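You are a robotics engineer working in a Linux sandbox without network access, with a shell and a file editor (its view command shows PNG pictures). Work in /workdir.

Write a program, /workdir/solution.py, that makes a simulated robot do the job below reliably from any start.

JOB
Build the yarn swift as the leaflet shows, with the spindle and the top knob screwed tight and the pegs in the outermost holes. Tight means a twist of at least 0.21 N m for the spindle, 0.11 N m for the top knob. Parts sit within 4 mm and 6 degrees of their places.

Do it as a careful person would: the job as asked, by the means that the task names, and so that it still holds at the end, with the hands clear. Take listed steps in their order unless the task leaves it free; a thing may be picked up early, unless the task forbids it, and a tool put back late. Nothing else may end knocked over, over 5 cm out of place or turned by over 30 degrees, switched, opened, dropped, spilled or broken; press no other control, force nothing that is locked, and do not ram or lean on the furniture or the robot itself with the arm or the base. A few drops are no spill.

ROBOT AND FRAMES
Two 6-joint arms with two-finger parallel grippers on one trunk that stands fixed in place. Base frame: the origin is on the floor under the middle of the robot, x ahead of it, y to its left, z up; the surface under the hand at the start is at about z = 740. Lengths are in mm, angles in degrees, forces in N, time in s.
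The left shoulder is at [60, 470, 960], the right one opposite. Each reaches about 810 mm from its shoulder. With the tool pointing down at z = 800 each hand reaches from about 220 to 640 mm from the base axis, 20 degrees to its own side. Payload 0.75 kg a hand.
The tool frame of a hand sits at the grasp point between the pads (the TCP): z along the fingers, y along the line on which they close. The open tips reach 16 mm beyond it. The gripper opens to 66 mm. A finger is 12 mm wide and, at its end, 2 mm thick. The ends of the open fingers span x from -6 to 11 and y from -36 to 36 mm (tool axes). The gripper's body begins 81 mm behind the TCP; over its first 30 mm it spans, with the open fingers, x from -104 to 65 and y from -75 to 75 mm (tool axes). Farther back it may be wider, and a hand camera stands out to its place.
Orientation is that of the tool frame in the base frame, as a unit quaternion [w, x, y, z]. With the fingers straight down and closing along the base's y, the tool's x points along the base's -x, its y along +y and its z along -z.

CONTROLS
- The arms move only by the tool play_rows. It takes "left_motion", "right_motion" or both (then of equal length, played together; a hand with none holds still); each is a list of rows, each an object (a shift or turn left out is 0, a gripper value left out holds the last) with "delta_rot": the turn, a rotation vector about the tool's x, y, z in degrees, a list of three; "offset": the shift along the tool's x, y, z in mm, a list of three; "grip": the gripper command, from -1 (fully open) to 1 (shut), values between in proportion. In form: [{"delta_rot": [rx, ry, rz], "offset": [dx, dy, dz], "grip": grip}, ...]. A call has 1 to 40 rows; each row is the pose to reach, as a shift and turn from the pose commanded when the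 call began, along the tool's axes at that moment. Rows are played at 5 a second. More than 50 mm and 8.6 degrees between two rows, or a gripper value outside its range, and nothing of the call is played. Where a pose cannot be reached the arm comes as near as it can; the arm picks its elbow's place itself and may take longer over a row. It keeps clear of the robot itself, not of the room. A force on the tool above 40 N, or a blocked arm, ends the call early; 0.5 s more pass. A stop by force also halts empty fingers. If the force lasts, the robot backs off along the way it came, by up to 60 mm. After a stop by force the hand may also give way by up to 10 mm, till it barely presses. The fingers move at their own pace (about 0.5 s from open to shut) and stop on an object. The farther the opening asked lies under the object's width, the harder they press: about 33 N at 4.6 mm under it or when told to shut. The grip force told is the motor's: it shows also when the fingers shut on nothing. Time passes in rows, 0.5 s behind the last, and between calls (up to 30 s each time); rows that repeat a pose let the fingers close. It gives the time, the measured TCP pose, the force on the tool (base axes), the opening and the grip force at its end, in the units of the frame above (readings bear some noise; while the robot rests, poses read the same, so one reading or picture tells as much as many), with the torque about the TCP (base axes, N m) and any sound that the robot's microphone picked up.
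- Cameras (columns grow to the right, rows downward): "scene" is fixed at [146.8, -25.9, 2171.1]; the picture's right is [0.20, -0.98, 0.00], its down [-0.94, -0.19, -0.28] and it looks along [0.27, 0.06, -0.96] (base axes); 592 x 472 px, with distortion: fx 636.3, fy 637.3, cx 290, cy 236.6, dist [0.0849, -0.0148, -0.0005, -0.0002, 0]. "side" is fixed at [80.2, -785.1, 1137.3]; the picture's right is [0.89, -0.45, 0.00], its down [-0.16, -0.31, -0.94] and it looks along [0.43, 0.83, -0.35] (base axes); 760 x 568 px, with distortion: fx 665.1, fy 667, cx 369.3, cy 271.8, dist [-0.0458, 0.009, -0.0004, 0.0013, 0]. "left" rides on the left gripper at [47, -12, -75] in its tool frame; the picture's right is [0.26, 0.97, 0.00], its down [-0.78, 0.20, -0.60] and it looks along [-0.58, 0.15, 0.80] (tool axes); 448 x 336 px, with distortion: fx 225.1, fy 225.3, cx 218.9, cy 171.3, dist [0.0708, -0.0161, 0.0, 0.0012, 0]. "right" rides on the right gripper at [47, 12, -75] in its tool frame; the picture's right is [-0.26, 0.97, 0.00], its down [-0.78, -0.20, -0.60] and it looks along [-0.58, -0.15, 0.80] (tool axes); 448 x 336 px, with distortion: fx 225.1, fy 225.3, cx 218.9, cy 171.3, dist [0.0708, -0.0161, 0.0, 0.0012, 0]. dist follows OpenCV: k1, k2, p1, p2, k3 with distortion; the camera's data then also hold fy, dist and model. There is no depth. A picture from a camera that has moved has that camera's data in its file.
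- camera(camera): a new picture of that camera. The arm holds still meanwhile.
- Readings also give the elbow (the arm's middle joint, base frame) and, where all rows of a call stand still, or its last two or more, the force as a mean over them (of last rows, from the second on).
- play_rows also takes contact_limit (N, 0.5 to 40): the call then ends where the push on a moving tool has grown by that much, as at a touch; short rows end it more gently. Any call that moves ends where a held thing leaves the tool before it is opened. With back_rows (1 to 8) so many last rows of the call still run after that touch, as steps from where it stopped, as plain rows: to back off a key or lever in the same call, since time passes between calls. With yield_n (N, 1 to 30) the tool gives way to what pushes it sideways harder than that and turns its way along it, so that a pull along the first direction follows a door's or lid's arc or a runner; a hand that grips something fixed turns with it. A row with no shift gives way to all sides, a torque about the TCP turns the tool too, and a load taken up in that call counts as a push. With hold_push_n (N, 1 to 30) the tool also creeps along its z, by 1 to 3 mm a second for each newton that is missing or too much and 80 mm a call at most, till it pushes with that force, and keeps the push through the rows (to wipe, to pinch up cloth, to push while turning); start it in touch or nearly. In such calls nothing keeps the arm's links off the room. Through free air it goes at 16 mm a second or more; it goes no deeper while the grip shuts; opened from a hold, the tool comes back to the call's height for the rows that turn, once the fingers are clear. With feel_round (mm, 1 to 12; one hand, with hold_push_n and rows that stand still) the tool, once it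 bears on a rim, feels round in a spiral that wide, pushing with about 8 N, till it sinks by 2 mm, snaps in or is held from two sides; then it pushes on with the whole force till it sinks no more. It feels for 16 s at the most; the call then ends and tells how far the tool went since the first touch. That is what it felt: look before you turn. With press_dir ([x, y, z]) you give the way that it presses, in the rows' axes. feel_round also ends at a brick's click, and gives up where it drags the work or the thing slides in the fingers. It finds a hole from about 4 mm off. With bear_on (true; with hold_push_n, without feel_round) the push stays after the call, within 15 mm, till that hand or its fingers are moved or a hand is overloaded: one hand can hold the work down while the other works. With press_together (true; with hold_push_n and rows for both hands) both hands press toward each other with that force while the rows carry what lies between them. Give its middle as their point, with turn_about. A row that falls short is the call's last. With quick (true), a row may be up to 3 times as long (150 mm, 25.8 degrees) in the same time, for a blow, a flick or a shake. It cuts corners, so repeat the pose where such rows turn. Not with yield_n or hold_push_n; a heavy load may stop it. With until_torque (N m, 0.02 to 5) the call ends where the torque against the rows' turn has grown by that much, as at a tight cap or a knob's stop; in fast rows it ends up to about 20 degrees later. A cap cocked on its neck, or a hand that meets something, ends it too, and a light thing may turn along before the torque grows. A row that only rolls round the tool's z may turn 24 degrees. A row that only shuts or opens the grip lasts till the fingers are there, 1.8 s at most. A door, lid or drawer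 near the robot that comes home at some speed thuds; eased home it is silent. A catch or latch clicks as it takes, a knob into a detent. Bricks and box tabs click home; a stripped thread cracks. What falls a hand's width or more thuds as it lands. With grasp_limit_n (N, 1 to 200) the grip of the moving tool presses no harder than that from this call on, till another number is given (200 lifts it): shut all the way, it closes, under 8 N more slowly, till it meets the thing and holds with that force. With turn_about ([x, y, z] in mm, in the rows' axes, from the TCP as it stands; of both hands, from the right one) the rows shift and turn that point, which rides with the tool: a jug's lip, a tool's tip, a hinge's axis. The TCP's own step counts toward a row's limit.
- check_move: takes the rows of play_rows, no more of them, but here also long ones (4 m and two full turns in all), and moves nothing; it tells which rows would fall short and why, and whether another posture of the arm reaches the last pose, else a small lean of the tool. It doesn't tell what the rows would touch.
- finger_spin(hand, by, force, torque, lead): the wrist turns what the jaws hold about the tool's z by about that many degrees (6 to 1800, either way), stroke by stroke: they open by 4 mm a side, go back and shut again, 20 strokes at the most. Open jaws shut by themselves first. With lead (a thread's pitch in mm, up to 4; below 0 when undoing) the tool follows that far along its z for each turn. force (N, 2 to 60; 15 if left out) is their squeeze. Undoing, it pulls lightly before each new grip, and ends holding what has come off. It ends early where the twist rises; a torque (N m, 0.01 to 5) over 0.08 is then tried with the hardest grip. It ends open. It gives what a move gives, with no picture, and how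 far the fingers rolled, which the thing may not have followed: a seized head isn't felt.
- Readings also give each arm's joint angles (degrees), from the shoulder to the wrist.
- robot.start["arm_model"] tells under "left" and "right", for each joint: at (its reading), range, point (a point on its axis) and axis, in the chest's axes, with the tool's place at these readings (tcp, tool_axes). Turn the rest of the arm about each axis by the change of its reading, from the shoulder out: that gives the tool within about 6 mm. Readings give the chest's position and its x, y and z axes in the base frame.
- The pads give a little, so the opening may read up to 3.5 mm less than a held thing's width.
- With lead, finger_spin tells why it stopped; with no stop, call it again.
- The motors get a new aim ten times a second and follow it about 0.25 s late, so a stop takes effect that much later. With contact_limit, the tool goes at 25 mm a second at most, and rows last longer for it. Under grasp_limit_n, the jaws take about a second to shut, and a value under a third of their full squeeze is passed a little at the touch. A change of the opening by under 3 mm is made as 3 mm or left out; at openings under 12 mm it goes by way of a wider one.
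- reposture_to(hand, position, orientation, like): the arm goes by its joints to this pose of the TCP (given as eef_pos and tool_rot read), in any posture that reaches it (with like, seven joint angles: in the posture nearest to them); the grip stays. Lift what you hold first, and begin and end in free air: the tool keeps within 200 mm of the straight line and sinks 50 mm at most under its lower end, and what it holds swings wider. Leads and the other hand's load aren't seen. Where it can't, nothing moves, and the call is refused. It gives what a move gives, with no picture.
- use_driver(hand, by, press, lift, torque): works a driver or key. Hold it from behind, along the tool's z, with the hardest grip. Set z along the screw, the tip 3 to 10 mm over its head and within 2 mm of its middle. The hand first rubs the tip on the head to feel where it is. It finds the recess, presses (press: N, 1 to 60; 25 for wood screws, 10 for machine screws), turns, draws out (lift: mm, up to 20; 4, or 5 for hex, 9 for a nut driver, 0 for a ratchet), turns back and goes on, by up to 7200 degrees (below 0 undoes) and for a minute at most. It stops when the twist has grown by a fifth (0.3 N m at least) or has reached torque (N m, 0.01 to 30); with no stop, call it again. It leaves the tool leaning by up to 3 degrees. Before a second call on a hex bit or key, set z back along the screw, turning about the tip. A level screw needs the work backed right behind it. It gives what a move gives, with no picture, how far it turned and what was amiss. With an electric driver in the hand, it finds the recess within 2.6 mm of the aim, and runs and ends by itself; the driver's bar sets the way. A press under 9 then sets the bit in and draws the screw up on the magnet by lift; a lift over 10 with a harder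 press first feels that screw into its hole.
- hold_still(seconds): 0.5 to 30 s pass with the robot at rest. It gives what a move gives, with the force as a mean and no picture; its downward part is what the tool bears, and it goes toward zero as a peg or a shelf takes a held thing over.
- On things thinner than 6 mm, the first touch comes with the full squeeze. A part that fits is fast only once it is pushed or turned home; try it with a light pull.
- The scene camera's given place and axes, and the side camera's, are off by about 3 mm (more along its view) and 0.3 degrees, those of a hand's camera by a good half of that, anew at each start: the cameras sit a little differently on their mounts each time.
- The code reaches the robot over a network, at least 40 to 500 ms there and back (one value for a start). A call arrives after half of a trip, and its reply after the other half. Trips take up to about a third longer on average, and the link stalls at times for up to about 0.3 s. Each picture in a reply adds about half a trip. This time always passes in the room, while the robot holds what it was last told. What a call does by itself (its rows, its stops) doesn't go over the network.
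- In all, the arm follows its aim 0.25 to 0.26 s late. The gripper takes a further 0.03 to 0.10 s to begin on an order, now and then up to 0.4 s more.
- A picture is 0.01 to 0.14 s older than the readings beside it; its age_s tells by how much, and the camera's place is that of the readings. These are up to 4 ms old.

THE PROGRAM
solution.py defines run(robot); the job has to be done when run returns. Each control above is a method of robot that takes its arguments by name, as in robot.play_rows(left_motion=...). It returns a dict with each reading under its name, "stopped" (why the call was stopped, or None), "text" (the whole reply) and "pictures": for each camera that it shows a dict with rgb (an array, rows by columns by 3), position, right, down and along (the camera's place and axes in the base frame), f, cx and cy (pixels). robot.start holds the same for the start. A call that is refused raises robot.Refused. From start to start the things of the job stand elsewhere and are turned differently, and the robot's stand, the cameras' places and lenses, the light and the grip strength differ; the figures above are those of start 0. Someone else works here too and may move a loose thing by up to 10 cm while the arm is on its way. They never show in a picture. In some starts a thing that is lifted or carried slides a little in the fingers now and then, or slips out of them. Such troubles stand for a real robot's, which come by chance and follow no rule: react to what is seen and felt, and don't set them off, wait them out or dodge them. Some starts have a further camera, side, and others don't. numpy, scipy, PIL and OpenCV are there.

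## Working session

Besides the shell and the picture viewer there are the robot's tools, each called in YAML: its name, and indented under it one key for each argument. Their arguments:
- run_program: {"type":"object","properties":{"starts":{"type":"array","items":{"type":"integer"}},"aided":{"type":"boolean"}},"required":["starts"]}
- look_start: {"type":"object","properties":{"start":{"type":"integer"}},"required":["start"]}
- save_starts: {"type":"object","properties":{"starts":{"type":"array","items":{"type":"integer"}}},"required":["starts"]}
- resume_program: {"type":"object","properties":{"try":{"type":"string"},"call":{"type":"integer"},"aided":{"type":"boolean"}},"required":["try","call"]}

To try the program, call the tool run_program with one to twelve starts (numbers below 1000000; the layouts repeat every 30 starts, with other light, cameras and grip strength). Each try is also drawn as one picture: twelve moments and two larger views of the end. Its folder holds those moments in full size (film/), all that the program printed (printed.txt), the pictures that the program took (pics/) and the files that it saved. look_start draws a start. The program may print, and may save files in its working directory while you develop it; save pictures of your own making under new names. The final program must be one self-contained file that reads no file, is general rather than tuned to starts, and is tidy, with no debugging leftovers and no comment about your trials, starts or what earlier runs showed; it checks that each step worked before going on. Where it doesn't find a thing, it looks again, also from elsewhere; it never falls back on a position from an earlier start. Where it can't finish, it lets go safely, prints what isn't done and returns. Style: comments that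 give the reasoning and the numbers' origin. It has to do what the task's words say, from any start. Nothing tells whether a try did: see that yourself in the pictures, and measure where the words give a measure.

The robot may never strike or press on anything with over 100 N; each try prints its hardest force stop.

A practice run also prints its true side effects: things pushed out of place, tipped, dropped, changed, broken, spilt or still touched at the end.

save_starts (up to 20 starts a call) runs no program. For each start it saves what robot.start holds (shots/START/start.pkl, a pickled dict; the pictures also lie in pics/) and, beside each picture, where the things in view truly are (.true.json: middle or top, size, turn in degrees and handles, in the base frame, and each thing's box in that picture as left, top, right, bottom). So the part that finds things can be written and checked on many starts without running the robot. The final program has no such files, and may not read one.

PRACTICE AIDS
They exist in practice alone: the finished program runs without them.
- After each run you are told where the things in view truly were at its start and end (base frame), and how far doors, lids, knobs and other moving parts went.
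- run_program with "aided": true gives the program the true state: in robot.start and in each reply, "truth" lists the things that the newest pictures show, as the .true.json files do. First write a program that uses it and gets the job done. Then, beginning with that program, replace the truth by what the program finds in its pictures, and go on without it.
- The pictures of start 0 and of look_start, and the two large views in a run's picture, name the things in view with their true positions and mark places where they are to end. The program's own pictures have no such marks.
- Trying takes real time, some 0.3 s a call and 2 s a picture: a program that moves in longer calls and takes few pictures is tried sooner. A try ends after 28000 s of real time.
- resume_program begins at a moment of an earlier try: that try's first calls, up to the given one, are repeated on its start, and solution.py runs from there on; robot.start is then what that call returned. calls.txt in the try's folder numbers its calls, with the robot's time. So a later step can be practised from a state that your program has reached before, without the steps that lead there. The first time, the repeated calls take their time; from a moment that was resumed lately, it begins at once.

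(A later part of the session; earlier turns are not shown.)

```bash
cd /workdir && cat src/e_cell.py src/f_survey.py
```

```text
# ---------------------------------------------------------------- looking and moving

STILL = np.eye(4)
DECK_ITEMS = [(solid, STILL) for solid in DECK]


def tool_pose(place, yaw, lean=0.0):
    """The tool with its camera toward `yaw` + 180, its fingers leaning toward `yaw`."""
    return pose(place, rot(UP * yaw) @ rot([0, 180 - lean, 0]))


def grip_for(opening):
    return float(np.clip(1 - 2 * opening / FULL_OPENING, -1, 1))


class Cell:
    """The robot, its cameras and the things on the table."""

    def __init__(self, robot):
        self.robot, self.belief = robot, Belief()
        self.arms = [Arm(self.belief, robot.start, side) for side in ("left", "right")]
        self.left, self.right = self.arms
        self.cameras = {name: Frame(self.belief, None, camera_pose(picture), [3.5] * 3 + [0.3] * 3)
                        for name, picture in robot.start["pictures"].items() if name in ("scene", "side")}
        self.things, self.leaflets, self.clutter = [], [], []
        self.tried = collections.Counter()     # how often each part has been reached for with each hand and grip

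    def other(self, arm):
        return self.right if arm is self.left else self.left

    def call(self, control, **arguments):
        try:
            reply = getattr(self.robot, control)(**arguments)
        except self.robot.Refused as refusal:
            raise Trouble("a call was refused: %s" % refusal)
        if control != "camera":
            for arm in self.arms:
                arm.read(reply)
        return reply

    def known(self):
        return [thing for thing in self.things if thing.known]

    def view(self, name):
        picture = self.call("camera", camera=name)["pictures"][name]
        if name in self.cameras:
            return View(picture, self.cameras[name])
        arm = self.left if name == "left" else self.right
        # The camera's place, with its mount averaged over all pictures, is a steadier reading of the tool's.
        arm.pictures += 1
        arm.mount = between(arm.mount, inverse(arm.chain(arm.joints)[0]) @ camera_pose(picture), 1 / arm.pictures)
        arm.joints = arm.solve(camera_pose(picture) @ inverse(arm.mount))
        arm.tool.attach(arm, arm.pose, [0.3] * 3 + [0.1] * 3)
        return View(picture, arm.camera)

    def screens(self, view):
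        """What can hide a part in a picture."""
        items = DECK_ITEMS + self.leaflets
        for arm in self.arms:
            items += arm.finger_items(arm.tool.pose, arm.opening) if view.camera is arm.camera else arm.items()
        return items

    def play(self, arm, commands, grip=None, **options):
        """Play commanded poses as rows, with more between them where a step is too long; returns the last reply."""
        poses = []
        for last, T in zip([arm.command] + commands, commands):
            mm, degrees = apart(last, T)
            count = int(max(mm / 48, degrees / 8.4)) + 1
            poses += [between(last, T, i / count) for i in range(1, count)] + [T]
        for i in range(0, len(poses), 40):
            steps = [inverse(arm.command) @ T for T in poses[i:i + 40]]
            rows = [{"offset": D[:3, 3].tolist(), "delta_rot": rotvec(D[:3, :3]).tolist()} for D in steps]
            if grip is not None:
                rows[0]["grip"] = grip
            reply = self.call("play_rows", **{arm.side + "_motion": rows}, **options)
            arm.command = poses[i:i + 40][-1]
            if reply["stopped"]:
                arm.resync()
                break
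        return reply

    def follow(self, arm, path, grip=None, free=True, **options):
        """Move along joint readings, one to a row; a move through free air teaches the joints' lag."""
        commands, way = arm.commands(path)
        travel = np.abs(path[-1] - arm.joints)[:5].max()
        reply = self.play(arm, commands, grip, **options)
        if free and not reply["stopped"]:
            arm.learn_lag(way, travel)
        return reply

    def standing(self, ignore=()):
        """All solids that no hand holds, the robot's arms apart."""
        things = [thing for thing in self.known() if thing not in ignore and all(thing is not a.held for a in self.arms)]
        return DECK_ITEMS + self.leaflets + self.clutter + [item for thing in things for item in thing.items()]

    def room(self, arm, q, opening, load, obstacles, limit, table=True):
        """The clearance of the hand, forearm and load (solids posed in the tool's frame) at joint readings q."""
        T = arm.chain(q + arm.state[:6])[0]
        moving = Bodies(arm.hand_items(T, opening) + arm.link_items(q)[1:] + [(s, T @ at) for s, at in load])
        return moving.gap(obstacles, min(limit, moving.low[:, 2].min() - TABLE_Z) if table else limit)

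    def route(self, arm, goal, opening):
        """Joint readings, one to a row, to `goal`: straight in the joints, else by way of raised poses."""
        obstacles, load, margin = Bodies(self.standing() + self.other(arm).items()), arm.load(), 30
        ends = [max(1.0, self.room(arm, q, opening, load, obstacles, margin)) for q in (arm.joints, goal)]
        best = (-np.inf, None)
        for height in (0, 60, 130, 200, 270):
            corners = [arm.joints] + [arm.lifted(q, TABLE_Z + 100 + height) for q in (arm.joints, goal) if height] + [goal]
            path = arm.rows(corners, 0.6 if load else 1.0)
            places = np.array([arm.chain(q)[0][:3, 3] for q in [arm.joints] + path])
            # Near its ends a path may come as close to things as the ends themselves do.
            need = np.min([0.7 * end + 0.15 * np.linalg.norm(places[1:] - place, axis=1)
                           for end, place in zip(ends, places[[0, -1]])], 0).clip(0, margin)
            worst = min(self.room(arm, q, opening, load, obstacles, margin) / n for q, n in zip(path, need))
            if worst >= 1:
                return path
            best = max(best, (worst, path), key=first)
        if best[0] < 0.4:
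            raise Trouble("no clear way for the %s hand" % arm.side)
        return best[1]

    def travel(self, arm, T, opening=None):
        goal = arm.reach(T)
        if goal is None:
            raise Trouble("a pose is out of the %s hand's reach" % arm.side)
        path = self.route(arm, goal, max(arm.opening, opening or 0))
        arm.parked = False
        self.expect_free(self.follow(arm, path, grip_for(opening) if opening else None))

    def expect_free(self, reply):
        if reply["stopped"]:
            raise Trouble("a move was stopped: %s" % reply["stopped"])

    def line(self, arm, T, step):
        """Joint readings that take the tool straight to T, `step` mm to a row."""
        start = arm.pose
        mm, degrees = apart(start, T)
        count = int(max(mm / step, degrees / 5)) + 1
        path = [arm.reach(between(start, T, (i + 1) / count)) for i in range(count)]
        if any(q is None for q in path):
            raise Trouble("a line leaves the %s hand's reach" % arm.side)
        return path

    def glide(self, arm, T, step=15, within=None, free=True):
        """Move straight to T and, if asked, correct what friction has left till it is `within` so many mm."""
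        for _ in range(4):
            self.expect_free(self.follow(arm, self.line(arm, T, step), free=free))
            mm, degrees = apart(arm.pose, T)
            if within is None or max(mm, degrees) < within:
                break

    def withdraw(self, arm, T):
        """Move straight toward T for as far as the arm reaches."""
        aims = (between(arm.pose, T, share) for share in (1, 0.8, 0.6, 0.4, 0.2))
        self.glide(arm, next((aim for aim in aims if arm.reach(aim, -2) is not None), T), 10)

    def press(self, arm, force):
        """Bear straight down with a force; with none, the joints are left slack within their friction."""
        self.expect_free(self.follow(arm, [arm.pressing(arm.joints, force)], free=False))

    def park(self, arm):
        """Draw the arm in beside its shoulder, out of the cameras' and the other arm's way."""
        if not arm.parked:
            outward = np.sign(arm.shoulder[1])
            self.travel(arm, tool_pose(arm.shoulder + [210, outward * 170, 110], outward * 39))
            arm.parked = True


# ---------------------------------------------------------------- finding the parts

def resting(kind, turn):
    """A shape turned by a rotation vector and set down with its middle over the origin."""
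    corners = np.vstack([solid.corners for solid in SHAPES[kind]]) @ rot(turn).T
    return pose(-(corners.min(0) + corners.max(0) * [1, 1, 0]) / [2, 2, 1], rot(turn))


# How each kind may rest, the usual way first, and after how many degrees of yaw it looks the same again.
ATTITUDES = {kind: [(STILL, 180)] for kind in BARS + ("peg block",)}
ATTITUDES.update({"spindle block": [(STILL, 90)], "washer": [(STILL, 1)],
                  "knob": [(STILL, 1), (resting("knob", [0, 90, 0]), 360), (resting("knob", [0, 180, 0]), 1)],
                  "spacer": [(STILL, 1), (resting("spacer", [0, 90, 0]), 180)],
                  "spindle": [(resting("spindle", [0, 90, 0]), 360)], "peg": [(resting("peg", [0, 88, 0]), 360)]})
# Views from a hand high over the table: the arm's swing toward the middle, the distance out, the hand's
# turn and its lean. They differ enough to tell the arm's errors apart.
OUTLOOKS = ((35, 300, 0, 0), (50, 380, 55, 0), (60, 450, -65, 0), (40, 470, 130, 10),
            (20, 350, 45, -15), (65, 340, -20, 15), (45, 400, 0, -20))


def support(things):
    """The share of some things' outlines that the last fit found; a few points alone prove nothing."""
    return sum(thing.seen for thing in things) / max(8, sum(thing.expected for thing in things))


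class Table(Cell):
    """The cell with its parts, and the ways to find them."""

    def __init__(self, robot):
        super().__init__(robot)
        # Large things come first: what is found hides its place from the later searches.
        kinds = ("peg block", "spindle block", "light arm", "dark arm", "foot bar", "base bar",
                 "spindle", "washer", "washer", "spacer", "knob", "peg", "peg", "peg", "peg")
        self.things = [Thing(self.belief, kind) for kind in kinds]
        self.part = {thing.kind: thing for thing in self.things}
        self.washers, self.pegs = ([t for t in self.things if t.kind == kind] for kind in ("washer", "peg"))
        self.base, self.dark = self.part["base bar"], self.part["dark arm"]
        self.low = self.high = None

    def family(self, thing):
        """A thing and all that is set on it."""
        return [thing] + [kin for t in self.things if t.parent is thing for kin in self.family(t)]

    def hidden(self, view, but=()):
        return self.screens(view) + [item for thing in self.known() if thing not in but for item in thing.items()]

    def measure_table(self, view):
        """The extent of the green top, as far as the picture shows it."""
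        plan = Plan(view, (100, -1000), (1200, 1000), self.screens(view), 5)
        green, seen = plan.layer(is_green(view.colour) * view.chance([TABLE], [WHITE, BLACK]), 0)
        # Its edges run along the base's axes: a row or column of the plan is on it if a sixth of it is green.
        rows, columns = (np.nonzero(green.sum(axis) > seen.sum(axis) / 6 + 3)[0] for axis in (1, 0))
        if not len(rows) or not len(columns):
            raise Trouble("the table is not seen")
        self.low, self.high = plan.cells[rows[0], columns[0]], plan.cells[rows[-1], columns[-1]]

    def find_leaflets(self, view):
        """A leaflet is a large white patch; the long side of it that faces the robot is its lower edge."""
        self.leaflets = []
        plan = Plan(view, self.low, self.high, self.hidden(view), 3)
        for patch in plan.patches(view.chance([WHITE, LIGHT], [TABLE]), 110 ** 2, 5):
            corners = cv2.approxPolyDP(cv2.convexHull(patch), 8, True)[:, 0].astype(float)
            sides = [sorted(side, key=lambda p: p[1]) for side in zip(corners, np.roll(corners, 1, 0))]
            sides = [(a, b) for a, b in sides if b[1] - a[1] > max(60, 2 * abs(b[0] - a[0]))]
            if sides:
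                a, b = min(sides, key=lambda side: side[0][0] + side[1][0] - 0.5 * norm(side[1] - side[0]))
                wedge = Solid([(x, y, z) for x, z in LEAFLET for y in (-12, norm(b - a) + 12)], WHITE, False)
                self.leaflets.append((wedge, pose([*a, TABLE_Z]) @ spin(heading(b - a) - 90)))

    def find_clutter(self, view):
        """Whatever else is on the table. One picture tells no height: anything but a small ring counts as tall."""
        plan, self.clutter = Plan(view, self.low + 8, self.high - 8, self.hidden(view), 3), []
        for patch in plan.patches(view.chance([DARK, LIGHT, WHITE, BRASS, BLUE], [TABLE, BLACK]), 22 ** 2):
            size = cv2.minAreaRect(patch)[1]
            if min(size) > 15:
                height = 190 if max(size) > 52 else 20
                corners = [(x, y, TABLE_Z + z) for x, y in cv2.boxPoints(cv2.minAreaRect(patch)) for z in (0, height)]
                self.clutter.append((Solid(corners, TABLE, False), STILL))

    def suppose(self, thing, T):
        """Take a thing, with all that is set on it, to rest at T within 10 mm. The pegs come in their block."""
        thing.lay(T, 10)
        if thing.kind == "peg block":
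            for peg, x in zip(self.pegs, BLOCK_PEGS):
                if peg.parent is thing:
                    peg.attach(thing, T @ pose([x, 0, 8]), [0.4, 0.4, 0.1, 0.5, 0.5, 0])
        for kin in self.family(thing):
            kin.known = True

    def find(self, view, thing, attitudes, low=-np.inf, high=np.inf):
        """Search a picture for a thing, by its colour and then its edges, wherever no known thing is."""
        low, high = np.maximum(low, self.low), np.minimum(high, self.high)
        screens = self.hidden(view, self.family(thing))
        plan = Plan(view, low, high, screens, 4.0 if thing.reach > 90 else 2.0)
        best, saved, notes = (0.22, None), self.belief.save(), []
        for rest, period in attitudes:
            # From above, an upright knob's head hides its boss.
            for score, T in plan.search(thing.solids[thing.kind == "knob" and rest is STILL:], rest, period, 3):
                if score > best[0]:
                    self.suppose(thing, T)
                    self.belief.fit(view, self.family(thing), screens, (6, 4, 3, 3))
                    best = max(best, (score * thing.support, self.belief.save()), key=first)
                    notes.append((round(float(score), 2), round(float(thing.support), 2), thing.place[:2].round()))  # DEV
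                    self.belief.restore(saved)
        LOG("find", thing.kind, bool(best[1]), notes)
        if best[1]:
            self.belief.restore(best[1])
        return thing.known

    def shown(self, view):
        """The known things of which a picture may show something."""
        camera = inverse(view.camera.pose)
        corner = math.atan(norm(view.size / 2 / view.focal)) + 0.1

        def in_view(thing):
            mid = apply(camera, thing.centre)
            return norm(mid) < thing.reach or math.acos(mid[2] / norm(mid)) < corner + math.asin(thing.reach / norm(mid))

        return [thing for thing in self.known() if in_view(thing)]

    def explain(self, view, groups, guesses=(), search=0, enough=0.6):
        """Fit a picture so that it shows each group of things; returns the least support, or 0 with nothing changed.

        The fit starts from the belief and then from each guess (frames and their states) till it shows
        `enough` of every group's outline. With `search`, the first group may be so many pixels off.
        """
        screens, saved, best = self.screens(view), self.belief.save(), (-np.inf, 0, None)
        for guess in [{}, *guesses]:
            for frame, state in guess.items():
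                frame.state = state
            things = list(dict.fromkeys(self.shown(view) + sum(groups, [])))
            self.belief.fit(view, things, screens, (7, 5, 3, 3), groups[0], search)
            least = min(map(support, groups))
            # A lone bar's long edges fit anywhere along it.
            if any(len(group) == 1 and group[0].kind in BARS and group[0].blank for group in groups):
                least = 0
            LOG("explain", [(g[0].kind, round(sum(t.seen for t in g)), round(sum(t.expected for t in g)), "blank" * int(g[0].blank)) for g in groups])
            # A guess has to do clearly better than the belief.
            evidence = sum(thing.seen - 0.3 * thing.expected for group in groups for thing in group) - 5 * bool(guess)
            best = max(best, (evidence, least * (least > 0.4), self.belief.save()), key=first)
            self.belief.restore(saved)
            if best[1] >= enough:
                break
        self.belief.restore(best[2] if best[1] else saved)
        SHOW(view, things, screens)
        return best[1]

    def outlooks(self, arm):
        """Pictures of the table from a hand, one after another."""
        inward = -np.sign(arm.shoulder[1])
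        self.park(self.other(arm))
        for swing, out, turn, lean in OUTLOOKS:
            place = arm.shoulder + bearing(inward * swing) * out + UP * 50
            self.travel(arm, tool_pose(place, inward * (swing + turn), lean), FULL_OPENING)
            yield self.view(arm.side)

    def calibrate(self, arm):
        """Learn an arm's errors from its camera's pictures of the things that the scene camera has placed."""
        good = 0
        for view in self.outlooks(arm):
            things, screens, saved = self.shown(view), self.screens(view), self.belief.save()
            # Six degrees of error are 24 px, and a roll moves the picture's corners as much again.
            for roll in (0, -4, 4) if good == 0 else (0,):
                arm.state[5] += roll
                self.belief.fit(view, things, screens, (14, 10, 7, 5, 3, 3), things, 36 if good < 2 else 16)
                LOG("calibrate", arm.side, roll, round(sum(t.seen for t in things)), round(sum(t.expected for t in things)), arm.state[:9])
                if sum(thing.seen for thing in things) > 40 and support(things) > 0.55:
                    good += 1
                    break
                self.belief.restore(saved)
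            SHOW(view, things, screens)
            if good == 4:
                break
        if good < 2:
            raise Trouble("the %s hand's camera does not show the parts as expected" % arm.side)

    def overview(self):
        for arm in self.arms:
            self.park(arm)
        return self.view("scene")

    def survey(self):
        view = self.overview()
        self.measure_table(view)
        for peg in self.pegs:
            peg.parent = self.part["peg block"]
        for thing in self.things:
            if thing.kind == "spindle":
                self.find_leaflets(view)       # before the small parts, which its figures could pass for
            if not thing.known and not thing.parent:
                self.find(view, thing, ATTITUDES[thing.kind][:1])
        self.find_clutter(view)
        SHOW(view, self.known(), self.screens(view))
        for arm in (self.right, self.left):
            self.calibrate(arm)

    def lose(self, thing):
        """A thing is not where it was thought to be."""
        thing.attach(None, thing.pose, np.zeros(6))
        thing.seated = thing.seated and len(self.family(thing)) > 1
        thing.tight = False
        for kin in self.family(thing):
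            kin.known = False

    def upper_cross(self):
        """The bars that show best where the swift's axis is, the lower of them first."""
        return [t for t in self.family(self.dark if self.dark.seated else self.base) if t.kind in BARS]

    def turned(self, frame, most, step):
        """Guesses in which a frame is turned about its own axis, the smallest turns first."""
        return [{frame: frame.state @ spin(sign * a)} for a in range(step, most + 1, step) for sign in (1, -1)]

    def find_swift(self, view):
        """Follow the swift, which may have been pushed by up to 100 mm (50 px) and whose arms turn freely."""
        cross = self.upper_cross()
        self.base.doubt([60, 60, 0, 0, 0, 5])
        cross[0].doubt([0, 0, 0, 0, 0, 5])
        if not self.explain(view, [cross], self.turned(cross[0], 90, 6), 54):
            raise Trouble("the swift is not seen")
        if cross[0] is not self.base:
            feet = [self.base, self.part["foot bar"]]
            self.explain(view, [feet, cross], [{self.base: self.base.state @ spin(a), self.dark: spin(-a) @ self.dark.state}
                                               for a in sorted(range(-42, 43, 6), key=abs)])

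    def find_near(self, view, thing, distance):
        place, span = thing.centre[:2], thing.reach + distance
        on_table = (place + span > self.low + 20).all() and (place - span < self.high - 20).all()
        return on_table and self.find(view, thing, ATTITUDES[thing.kind], place - span, place + span)

    def refind(self, view, thing):
        """Search near where a thing last was, then everywhere."""
        return self.find_near(view, thing, 130) or self.find(view, thing, ATTITUDES[thing.kind])

    def review(self):
        """Check everything against a picture from above, and find again what has been moved or dropped."""
        view = self.overview()
        saved, built = self.belief.save(), self.part["foot bar"].seated
        for thing in self.known():
            if not thing.parent:
                thing.doubt([1.5, 1.5, 0, 0, 0, 0.5])
        self.belief.fit(view, self.known(), self.screens(view), (3, 3, 3))
        SHOW(view, self.known(), self.screens(view))
        LOG("review", [(t.kind, round(t.seen), round(t.expected)) for t in self.known() if t.support < 0.6])
        doubtful = [thing for thing in self.known() if thing.expected > 4 and thing.support < 0.5]
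        self.belief.restore(saved)             # the same picture again and again would only feign certainty
        for thing in doubtful:
            if not thing.parent and not (thing is self.base and built):
                self.lose(thing)
        if built and set(doubtful) & set(self.upper_cross()):
            self.find_swift(view)
        for thing in self.things:
            if not thing.known and not thing.parent:
                self.refind(view, thing)
        self.find_clutter(view)

    def seek(self, thing):
        """Look from elsewhere for a thing that the scene camera does not show."""
        sides = (self.view(name) for name in self.cameras if name != "scene")
        for view in itertools.chain(sides, *map(self.outlooks, self.arms)):
            self.belief.fit(view, self.shown(view), self.screens(view), (7, 5, 3, 3))
            if self.refind(view, thing):
                return
        raise Trouble("the %s is nowhere to be seen" % thing.kind)
```

```bash
cd /workdir && cat src/g_grips.py src/c_world.py
```

```text
# ---------------------------------------------------------------- choosing grips

# Where each kind is gripped, the best way first: the point (x, z) on which the pads centre, the width there
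# and the height of the underside there. Held off its middle, a bar pivots in the jaws under a push of 5 N;
# but the foot bar has to be, or the fingers would meet the base bar before the notches do.
BITES = {"base bar": [(0, 7, 44, 0), (-38, 13, 44, 0)], "foot bar": [(-38, 13, 44, 0), (-48, 13, 44, 0)],
         "dark arm": [(0, 5.5, 34, 0), (-30, 10, 34, 0), (-42, 10, 34, 0)],
         "light arm": [(0, 14, 34, 8.5), (-33, 10, 34, 0), (-43, 10, 34, 0)],
         "spindle": [(0, 30, 29.5, 0), (0, 56, 7.7, 0)], "spacer": [(0, 11, 26, 0)], "washer": [(0, 4.5, 32, 0)],
         "knob": [(0, 18, 29.5, 0)], "peg": [(0, 109, 19, 0)]}
PAD_X, TIP_Z, TIP_HALF = 3.3, 16.0, 5.0        # the pad's middle line, the tip and half its width, tool axes
LEANS = (0, 12, -12, 24, -24, 34, -34, 45, -45, 52, -52)
MOST_LEAN = 57
GAZE = np.array([-0.59, 0, 0.8])       # the way that a hand camera looks, tool axes
BITE = np.array([PAD_X, 0, 8])         # about where a held part pivots
ROLL = 16                              # with more, the upper finger would miss a bar's edge
RELAY = 2.5                            # what a change of grip on the table costs; a 40 degree lean costs 1
FLOOR_CELL = 5.0

# The tool's pose in the part's frame, the part's width, the opening on the way in, and the grip's own cost.
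# A rough grip serves only from one place on the table to another.
Grip = collections.namedtuple("Grip", "tool width opening cost rough")


def backed(T, distance):
    return T @ pose([0, 0, -distance])


def lean(T):
    return 180 - tilt(T)


@functools.lru_cache(None)
def grips(kind):
    """The grips on a part. A round part may stand or lie, so it has them at every pitch.

    Far out or beside the robot's deck the jaws can't close level: a bar then has grips that are rolled
    about its length, and a lying round part shallow ones, with which the lower tip clears the table.
    """
    height = max(solid.corners[:, 2].max() for solid in SHAPES[kind])
    radius = np.inf if kind in BARS else max(solid.corners[:, 0].max() for solid in SHAPES[kind])
    pitches = LEANS if kind in BARS else sorted({wrap(a + turn) for a in LEANS for turn in (0, 90, 180, 270)})
    part, result = Bodies([(solid, STILL) for solid in SHAPES[kind]]), []
    for (x, z, width, under), pitch in itertools.product(BITES[kind], pitches):
        sin, cos = abs(math.sin(math.radians(pitch))), abs(math.cos(math.radians(pitch)))
        # The tips pass the bite by up to 9 mm, but stay 2 mm off any face that the part may rest on.
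        faces = [(z - under if abs(pitch) < 90 else height - z, cos, sin), (radius, sin, cos)]
        depth = min([9] + [(far - 2 - TIP_HALF * across) / along for far, along, across in faces if along > 0.5])
        ways = [(0, depth, 13, 0.8 * ((x, z) != BITES[kind][0][:2]))]
        if x and abs(pitch) < 40:
            drop = (width / 2 + 7) * math.sin(math.radians(ROLL)) - 1
            ways += [(roll, min(depth, (z - 2 - TIP_HALF * sin) / cos) - drop / cos, 10, 1.2) for roll in (ROLL, -ROLL)]
        elif kind in ("spindle", "peg") and sin > 0.7:
            ways += [(0, 3, 10, 0.8)]
        # On the thin washer, a leaning tip's lowest corner has to come up to the washer's middle.
        ahead = TIP_HALF * math.sin(math.radians(pitch)) * (kind == "washer")
        for roll, depth, spare, cost in ways:
            # The knob is turned as it is held, so it goes on the wrist's axis rather than the pad's middle.
            T = (pose([x + ahead, 0, z], rot([roll, 0, 0])) @ tool_pose([0, 0, 0], 0, pitch)
                 @ pose([0 if kind == "knob" and pitch == 0 else -PAD_X, 0, depth - TIP_Z]))
            hand = [(s, T @ pose([0, side * width / 2, 0])) for side in FINGERS for s in FINGERS[side]]
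            if (depth + abs(ahead) > -0.5 and Bodies([(solid, T) for solid in HAND_BODY]).gap(part, 5) >= 5
                    and (width > 10 or Bodies(hand).gap(Bodies([(SHAPES[kind][1], STILL)]), 2) >= 2)):
                rough = bool(roll or (x and kind in ("dark arm", "light arm")))
                result.append(Grip(T, width, width + spare, cost, rough))
    return result


def alike(thing, at):
    """Poses in which a part looks as it does at `at`; in the first two, the jaws of its grips close level."""
    if thing.kind in BARS:
        turns = (0, 180)
    elif abs(at[2, 2]) > 0.7:
        turns = sorted(range(0, 360, 15), key=lambda turn: turn % 180)
    else:
        turns = [heading(at[2]) + roll + half for roll in (0, 12, -12, 24, -24, 36, -36) for half in (0, 180)]
    return [at @ spin(turn) for turn in turns]


def matched(thing, at, model):
    """The pose, of those in which a part looks as it does at `at`, that is turned most like `model`."""
    M = at[:3, :3].T @ model[:3, :3]
    turn = heading([M[0, 0] + M[1, 1], M[1, 0] - M[0, 1]])
    return at @ spin(180 * round(turn / 180) if thing.kind in BARS else turn)


class Stance:
    """A part at one pose, and what it costs each hand to hold it there in each grip.

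    The hand has to be able to `rise` from it; a `fine` stance, on the swift, asks for a better grip.
    """

    def __init__(self, cell, thing, at, rise=40, fine=False, most_lean=MOST_LEAN, besides=()):
        self.cell, self.thing, self.at, self.rise = cell, thing, at, rise
        self.copies, self.rated, self.care = alike(thing, at), {}, 3 if fine else 1
        self.obstacles = Bodies(cell.standing([thing]) + list(besides))
        # The least lean gives a lower bound of the cost, which spares most of the work.
        tools = {i: min((T @ grip.tool for T in self.copies[:2]), key=lean) for i, grip in enumerate(grips(thing.kind))
                 if not (fine and grip.rough)}
        self.bounds = {(arm, i): self.slant(T) + grips(thing.kind)[i].cost / 2
                       for i, T in tools.items() for arm in cell.arms if lean(T) < most_lean}

    def slant(self, T):
        """The cost of a tool's lean; it is more where the hand camera then looks flat along the table."""
        gaze = math.degrees(math.acos(-T[2, :3] @ GAZE))
        return self.care * ((lean(T) / 40) ** 2 + (max(0, gaze - 62) / 25) ** 2)

    def grip(self, key):
        return grips(self.thing.kind)[key[1]]

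    def hold(self, key):
        """The cost of a hand and grip (infinite if it won't do), and the part's pose as it is then turned."""
        if key not in self.rated:
            arm, grip = key[0], self.grip(key)
            solved = [(arm.solve(T @ grip.tool), T) for T in self.copies if lean(T @ grip.tool) < MOST_LEAN]
            solved = [((abs(q[3]) + abs(q[5])) / 400 + self.slant(T @ grip.tool) + grip.cost / 2, T)
                      for q, T in solved if q is not None]
            best = (np.inf, None)
            for cost, T in sorted(solved, key=first):
                if cost < best[0]:
                    best = min(best, (cost + self.strain(arm, T @ grip.tool, grip.opening), T), key=first)
            # What has gone wrong once is less readily tried the same way again.
            self.rated[key] = (best[0] + 0.2 * self.cell.tried[self.thing, arm, id(grip)], best[1])
        return self.rated[key]

    def strain(self, arm, T, opening):
        """More near the joints' limits and near other things, at T and on the ways in and out."""
        joints = [arm.solve(aim) for aim in (T, raised(T, self.rise), backed(T, 60))]
        if any(q is None for q in joints):
            return np.inf
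        joints = joints - arm.state[:6]
        spare, room = np.minimum(joints - JOINT_LOW, JOINT_HIGH - joints).min(), 12
        if spare < 0 or Bodies(arm.hand_items(T, opening)).low[:, 2].min() < TABLE_Z + 0.5:
            return np.inf
        for q in joints:
            room = self.cell.room(arm, q, opening, [], self.obstacles, room, False)
            if room < 1:
                return np.inf
        # A nearly stretched arm follows small moves badly.
        stretch = self.care * max(0, 1 - (joints[0, 2] - JOINT_LOW[2]) / 30) ** 2
        return stretch + 1.5 * max(0, 1 - spare / 15) ** 2 + 2 * (1 - room / 12) ** 2

    def link(self, other, limit=np.inf):
        """The cheapest hand and grip that take the part from here to another stance: its cost and key."""
        best = (limit, None)
        for bound, key in sorted(((b + other.bounds[k], k) for k, b in self.bounds.items() if k in other.bounds), key=first):
            if bound < best[0] and self.hold(key)[0] + other.bounds[key] < best[0]:
                best = min(best, (self.hold(key)[0] + other.hold(key)[0], key), key=first)
        return best if best[1] else (np.inf, None)

    def ease(self):
        """The cost of the best hold here."""
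        return self.link(self)[0] / 2

    def effort(self, other, limit=np.inf):
        """The cost of getting the part to another stance, directly or by setting it down once on the way."""
        direct = self.link(other, limit)[0]
        # A peg would have to be laid down, and could roll away.
        if min(direct, limit) < RELAY or (self.thing.kind == "peg" and self.thing.parent):
            return direct
        return min(direct, RELAY + self.ease() + other.ease())


class Floor:
    """A map of the table that tells how far each place is from the nearest of some solids or from its edge."""

    def __init__(self, table, items, edge=0):
        self.low = table.low - 300
        free = np.zeros(np.int32((table.high + 300 - self.low) / FLOOR_CELL), np.uint8)
        (x0, y0), (x1, y1) = (self.cells(corner) for corner in (table.low - edge, table.high + edge))
        free[x0:x1, y0:y1] = 1
        for solid, T in items:
            cv2.fillConvexPoly(free, cv2.convexHull(self.cells(apply(T, solid.corners))[:, ::-1].copy()), 0)
        self.distance = cv2.distanceTransform(free, cv2.DIST_L2, 5) * FLOOR_CELL

    def cells(self, points):
        return np.round((points[..., :2] - self.low) / FLOOR_CELL).astype(np.int32)

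    def room(self, places, outline):
        """For each place, the least distance of an outline's points when it is moved there."""
        i, j = np.moveaxis(self.cells(places[:, None, :2] + outline[:, :2]), -1, 0)
        return self.distance[i.clip(0, self.distance.shape[0] - 1), j.clip(0, self.distance.shape[1] - 1)].min(1)


def footprint(items):
    """Points 12 mm apart round the shadow of some solids."""
    hull = cv2.convexHull(np.vstack([apply(T, s.corners)[:, :2] for s, T in items]).astype(np.float32))[:, 0]
    return np.vstack([np.linspace(a, b, int(norm(b - a) / 12) + 1, endpoint=False) for a, b in zip(hull, np.roll(hull, 1, 0))])


# ---------------------------------------------------------------- what is known

class Belief:
    """One Kalman filter over every uncertain pose: parts, cameras and the arms' own errors."""

    def __init__(self):
        self.cov, self.frames = np.zeros((0, 0)), []

    def enter(self, frame, sigma):
        n = len(self.cov)
        self.cov = np.pad(self.cov, (0, len(sigma)))
        frame.belief, frame.slot = self, slice(n, n + len(sigma))
        self.frames.append(frame)
        frame.forget(sigma)

    def fit(self, view, things, screens, reaches, sought=(), search=0):
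        """Lay the things' outlines on the picture's edges and update all frames by what that takes.

        The `sought` things are first looked for up to `search` px away. Each thing learns how much of
        its outline should show (`expected`), how much of that was found within 1.3 px (`seen`), and
        whether the edges across its length are missing (`blank`), as they are where a bar has slid along itself.
        """
        # Blur and shade bias a thing's edges all alike: in this picture it may seem 0.3 px shifted or swollen.
        n, m = len(self.cov), len(self.cov) + 3 * len(things)
        prior = np.eye(m) / 0.3 ** 2
        prior[:n, :n] = np.linalg.inv(self.cov + 1e-8 * np.eye(n))
        total, trusted = np.zeros(m), np.ones(len(things))
        for thing in things:
            thing.seen, thing.expected, thing.blank = 0.0, 0.0, False
        for reach in ([None] if search else []) + list(reaches):
            outline = Outline(view, things, screens)
            if not len(outline.owner):
                return
            if reach is None:
                weight = np.array([thing in sought for thing in things])[outline.owner]
                offset = outline.normals @ outline.best_shift(view, weight, search)[0]
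            else:
                offset, weight = outline.measure(view, reach)
            rows, camera = np.zeros((len(offset), m)), view.camera.twists()
            for i in set(outline.owner):
                k = outline.owner == i
                rows[k, :n] = outline.lever[k] @ (things[i].twists() - camera)
                rows[k, n + 3 * i:n + 3 * i + 3] = np.c_[outline.normals[k], outline.inner[k] != HOLE]
            # Neighbouring points err alike, so each counts as if good to 1 px; strays are weighted down.
            weight, step = weight * outline.share, np.zeros(m)
            for scale in (1.0, 0.5, 0.3, 0.2):
                miss = offset - rows @ step
                w = weight * trusted[outline.owner] / (1 + (miss / (max(0.6, scale * (reach or 100)) + outline.ripple)) ** 2) ** 2
                information = prior + rows.T @ (rows * w[:, None])
                step = np.linalg.solve(information, rows.T @ (w * offset) - prior @ total)
            total[:n] += step[:n]
            for frame in self.frames:
                frame.correct(step[frame.slot])
            close = weight * (np.abs(offset - rows @ step) < 1.3 + outline.ripple)
            due = close + (outline.share - close) * outline.sure
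            for i, thing in enumerate(things):
                k = outline.owner == i
                across = k & (np.abs(unit(outline.lever[:, :3]) @ thing.pose[:3, 0]) > 0.2)
                thing.seen, thing.expected = close[k].sum(), due[k].sum()
                thing.blank = close[across].sum() < 0.3 * (due[across].sum() - 3)
                if reach and reach <= 5 and thing.support < 0.25:
                    trusted[i] = 0         # it is not where it was thought to be and must not pull the rest
        cov = np.linalg.inv(information)[:n, :n]
        self.cov = (cov + cov.T) / 2

    def save(self):
        return self.cov.copy(), [(frame, frame.parent, frame.state.copy(), frame.known) for frame in self.frames]

    def restore(self, saved):
        self.cov = saved[0].copy()
        for frame, parent, state, known in saved[1]:
            frame.parent, frame.state, frame.known = parent, state.copy(), known


class Frame:
    """A pose relative to a parent frame; its errors are shifts and turns along the parent's axes."""
    mid, known = np.zeros(3), False

    def __init__(self, belief, parent, state, sigma):
        self.parent, self.state = parent, state
        belief.enter(self, sigma)

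    @property
    def pose(self):
        return self.parent.pose @ self.state if self.parent else self.state

    @property
    def place(self):
        return self.pose[:3, 3]

    @property
    def centre(self):
        return apply(self.pose, self.mid)

    def forget(self, sigma):
        self.belief.cov[self.slot] = self.belief.cov[:, self.slot] = 0
        self.doubt(sigma)

    def doubt(self, sigma):
        self.belief.cov[self.slot, self.slot] += np.diag(np.square(sigma))

    def loosen(self, step, about):
        """More doubt about one motion: a shift and a turn about a point, along the parent's axes."""
        step = np.r_[step[:3] + np.cross(np.radians(step[3:]), apply(self.state, self.mid) - about), step[3:]]
        self.belief.cov[self.slot, self.slot] += np.outer(step, step)

    def attach(self, parent, world_pose, sigma):
        self.parent, self.state = parent, inverse(parent.pose) @ world_pose if parent else world_pose
        self.forget(sigma)

    def correct(self, step):
        self.state = nudge(self.state, step, apply(self.state, self.mid))

    def twists(self):
        """The twist about the base frame's origin that each error in the filter gives this frame."""
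        result = self.parent.twists() if self.parent else np.zeros((6, len(self.belief.cov)))
        axes = self.parent.pose[:3, :3].T if self.parent else np.eye(3)
        result[:, self.slot] = np.hstack([shifts(axes), turns(axes, self.centre)])
        return result


def shifts(axes):
    return np.vstack([np.transpose(axes), np.zeros((3, len(axes)))])


def turns(axes, points):
    return np.vstack([np.radians(np.cross(points, axes)).T, np.transpose(axes)])


class Thing(Frame):
    def __init__(self, belief, kind, solids=None):
        super().__init__(belief, None, np.eye(4), np.zeros(6))
        self.kind, self.solids = kind, solids or SHAPES[kind]
        corners = np.vstack([s.corners for s in self.solids])
        self.mid = (corners.min(0) + corners.max(0)) / 2
        self.reach = np.linalg.norm(corners - self.mid, axis=1).max()
        self.seen, self.expected, self.blank = 0.0, 0.0, False
        self.seat, self.seated, self.tight = None, False, False

    @property
    def support(self):
        return self.seen / (self.expected + 1e-9)

    @property
    def root(self):
        return self.parent.root if isinstance(self.parent, Thing) else self

    def items(self, at=None):
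        T = self.pose if at is None else at
        return [(solid, T) for solid in self.solids]

    def lay(self, world_pose, doubt):
        """It rests on the table, its place good to `doubt` mm; on its side it may also tip a little."""
        tip = 0.02 if abs(world_pose[2, 2]) > 0.9 else 1.5
        self.attach(None, world_pose, [doubt, doubt, 0.05 + tip / 3, tip, tip, min(math.degrees(doubt / self.reach), 10)])
        self.known = True
```

```bash
cd /workdir && cat src/a_geometry.py | sed -n 1,208p
```

```text
import collections
import contextlib
import functools
import itertools
import math

import cv2
import numpy as np
from scipy.spatial import ConvexHull
from scipy.spatial.transform import Rotation

# Lengths are in mm, angles in degrees, poses are 4 x 4 matrices in the base frame.

# ---------------------------------------------------------------- geometry

UP = np.array([0.0, 0.0, 1.0])
inverse = np.linalg.inv


def rot(vector):
    return cv2.Rodrigues(np.radians(np.asarray(vector, float)))[0]


def rotvec(matrix):
    return np.degrees(Rotation.from_matrix(matrix).as_rotvec())


def pose(place=(0, 0, 0), axes=np.eye(3)):
    result = np.eye(4)
    result[:3, :3], result[:3, 3] = axes, place
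    return result


def spin(angle):
    return pose(axes=rot([0, 0, angle]))


def apply(T, points):
    return np.asarray(points, float) @ T[:3, :3].T + T[:3, 3]


def raised(T, height):
    return pose(UP * height) @ T


def nudge(T, step, about):
    """T shifted by step[:3] and turned by the rotation vector step[3:] about a point."""
    turn = rot(step[3:])
    return pose(about + step[:3] - turn @ about, turn) @ T


def unit(v):
    return v / np.linalg.norm(v, axis=-1, keepdims=True)


def norm(v):
    return float(np.linalg.norm(v))


def first(option):
    return option[0]


def apart(A, B):
    return norm(A[:3, 3] - B[:3, 3]), norm(rotvec(A[:3, :3].T @ B[:3, :3]))


def between(A, B, share):
    return pose(A[:3, 3] + share * (B[:3, 3] - A[:3, 3]), A[:3, :3] @ rot(share * rotvec(A[:3, :3].T @ B[:3, :3])))


def heading(v):
    return math.degrees(math.atan2(v[1], v[0]))


def bearing(angle):
    return rot([0, 0, angle])[:, 0]


def wrap(angle, period=360):
    return (angle + period / 2) % period - period / 2


def tilt(T):
    return math.degrees(math.acos(np.clip(T[2, 2], -1, 1)))


TABLE, DARK, LIGHT, WHITE, BLACK, BLUE, BRASS, STEEL, HOLE, ROBOT = range(10)


class Solid:
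    """A convex body of one material. One that is not `traced` only hides and obstructs."""
    ripple = 0.0                       # how far its true outline waves in and out

    def __init__(self, corners, material, traced=True):
        corners = np.array(corners, float)
        self.corners = corners[ConvexHull(corners).vertices]
        self.material, self.traced = material, traced
        hull = ConvexHull(self.corners)
        planes, face = np.unique(np.round(hull.equations, 5) + 0.0, axis=0, return_inverse=True)
        face = face.ravel()
        self.normals, self.offsets = planes[:, :3], planes[:, 3]
        # Each edge: its two corners and the two faces that meet in it.
        self.edges = np.array([(tri[k - 1], tri[k - 2], face[i], face[near[k]])
                               for i, (tri, near) in enumerate(zip(hull.simplices, hull.neighbors))
                               for k in range(3) if face[i] < face[near[k]]])
        self.mid = (self.corners.min(0) + self.corners.max(0)) / 2
        self.radius = np.linalg.norm(self.corners - self.mid, axis=1).max()


def box(xs, ys, zs, material, traced=True):
    return Solid(list(itertools.product(xs, ys, zs)), material, traced)


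def lathe(profile, material, x=0, traced=True):
    """A turned body about z, from (diameter, height) pairs."""
    angles = np.arange(24) * np.pi / 12
    return Solid([(x + d / 2 * math.cos(a), d / 2 * math.sin(a), z) for d, z in profile for a in angles],
                 material, traced)


def cylinder(diameter, z0, z1, material, x=0, traced=True):
    return lathe([(diameter, z0), (diameter, z1)], material, x, traced)


def hole(diameter, z, x=0):
    return cylinder(diameter, z - 0.02, z + 0.02, HOLE, x)


def lap_bar(length, width, height, material, notch_up, peg_holes=()):
    """A bar with a half-lap notch, 1.6 mm wider than the bar, and a 9 mm hole in its middle."""
    ys, notch = (-width / 2, width / 2), width / 2 + 0.8
    zs = (0, height / 2) if notch_up else (height / 2, height)
    return ([box((-length / 2, -notch), ys, (0, height), material),
             box((notch, length / 2), ys, (0, height), material),
             box((-notch, notch), ys, zs, material), hole(9, zs[1])]
            + [hole(12.5, height, side * x) for x in peg_holes for side in (-1, 1)])


# The kit, measured in close hand-camera pictures. A part's origin is the middle of its underside.
PEG_HOLES = (115, 148, 181)
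BLOCK_PEGS = (-72, -24, 24, 72)      # where the pegs stand along their block, 8 mm above the table
SHAPES = {
    "base bar": lap_bar(250, 44, 24, DARK, True),
    "foot bar": lap_bar(250, 44, 24, LIGHT, False),
    "dark arm": lap_bar(400, 34, 18, DARK, True, PEG_HOLES),
    "light arm": lap_bar(400, 34, 18, LIGHT, False, PEG_HOLES),
    "spindle": [lathe([(5.5, 0), (7.7, 3), (7.7, 18.6)], STEEL), cylinder(29.8, 18.6, 40.6, BRASS),
                lathe([(7.7, 40.6), (7.7, 103), (5, 106)], STEEL)],
    "spacer": [cylinder(26, 0, 20, BLACK), hole(10, 20)],
    "washer": [cylinder(32, 0, 8, WHITE), hole(10, 8)],
    "knob": [cylinder(16, 0, 12, BRASS), cylinder(29.2, 12, 24, BLACK)],
    "peg": [cylinder(12, 0, 96, LIGHT), lathe([(12, 96), (19, 103.5), (19, 115), (14, 118)], LIGHT)],
    "peg block": [box((-95, 95), (-28, 28), (0, 30), BLUE)] + [hole(13.5, 30, x) for x in BLOCK_PEGS],
    "spindle block": [box((-35, 35), (-35, 35), (0, 28), BLUE), hole(10, 28)],
}
SHAPES["knob"][1].ripple = SHAPES["spindle"][1].ripple = 0.5       # their grips are fluted
BARS = ("base bar", "foot bar", "dark arm", "light arm")
TABLE_Z = 740.0
ROD_TOP = 111                        # of the screwed-in spindle, over the table
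# The section (x, z) of a leaflet on its stand, with 12 mm to spare; it leans back from its lower edge.
LEAFLET = ((-12, 0), (205, 0), (205, 277), (182, 277))


def finger_shape(side):
    """One finger, its pad in the plane y = 0, as triangulated in the hand camera's pictures."""
    blade = ([(x, side * y, 16) for x in (-1.4, 8.3) for y in (0, 2.2)]
             + [(x, side * y, -42) for x in (-20, 20.3) for y in (5.2, 26)])
    knuckle = [(22 + 9.2 * math.cos(a), side * y, -55 + 9.2 * math.sin(a))
               for a in np.radians(np.arange(0, 360, 45)) for y in (5.5, 23)]
    root = [(x, side * y, z) for x, z in ((-21, -42), (20, -42), (-28, -81), (20, -81)) for y in (5.5, 26)]
    return [Solid(blade, ROBOT), Solid(knuckle, ROBOT, False), Solid(root, ROBOT, False)]


FINGERS = {side: finger_shape(side) for side in (-1, 1)}
# The gripper's body within the spans that its data give: the finger rails, the mount on the -x side,
# the hand camera on the +x side and the wrist.
HAND_BODY = [box((-38, 38), (-75, 75), (-125, -81), ROBOT, False),
             box((-104, -30), (-30, 30), (-160, -90), ROBOT, False),
             box((30, 65), (-26, 26), (-115, -70), ROBOT, False),
             box((-45, 45), (-45, 45), (-235, -120), ROBOT, False)]
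ARM_LINK = box((-35, 35), (-35, 35), (-30, 335), ROBOT, False)
# The robot's deck overhangs the table's near edge; each shoulder stands on a turret.
DECK = [box((-350, 181), (-610, 610), (780, 835), ROBOT, False)] + [
    box((-15, 135), (y - 75, y + 75), (835, 990), ROBOT, False) for y in (-470, 470)]


class Bodies:
    """Posed solids, for clearance checks."""

    def __init__(self, items):
        items = [(s, T) for s, T in items if s.material != HOLE]
        self.corners = [apply(T, s.corners) for s, T in items]
        self.normals = [s.normals @ T[:3, :3].T for s, T in items]
        self.offsets = [s.offsets - n @ T[:3, 3] for (s, T), n in zip(items, self.normals)]
        self.low = np.array([c.min(0) for c in self.corners]).reshape(-1, 3)
        self.high = np.array([c.max(0) for c in self.corners]).reshape(-1, 3)

    def gap(self, other, limit):
        """A lower bound, by separating faces, of the distance between two sets; `limit` at the most."""
        apart = np.maximum(self.low[:, None] - other.high, other.low - self.high[:, None]).max(2)
        for i, j in zip(*np.nonzero(apart < limit)):
            limit = min(limit, max(apart[i, j],
                                   (other.corners[j] @ self.normals[i].T + self.offsets[i]).min(0).max(),
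                                   (self.corners[i] @ other.normals[j].T + other.offsets[j]).min(0).max()))
        return limit
```

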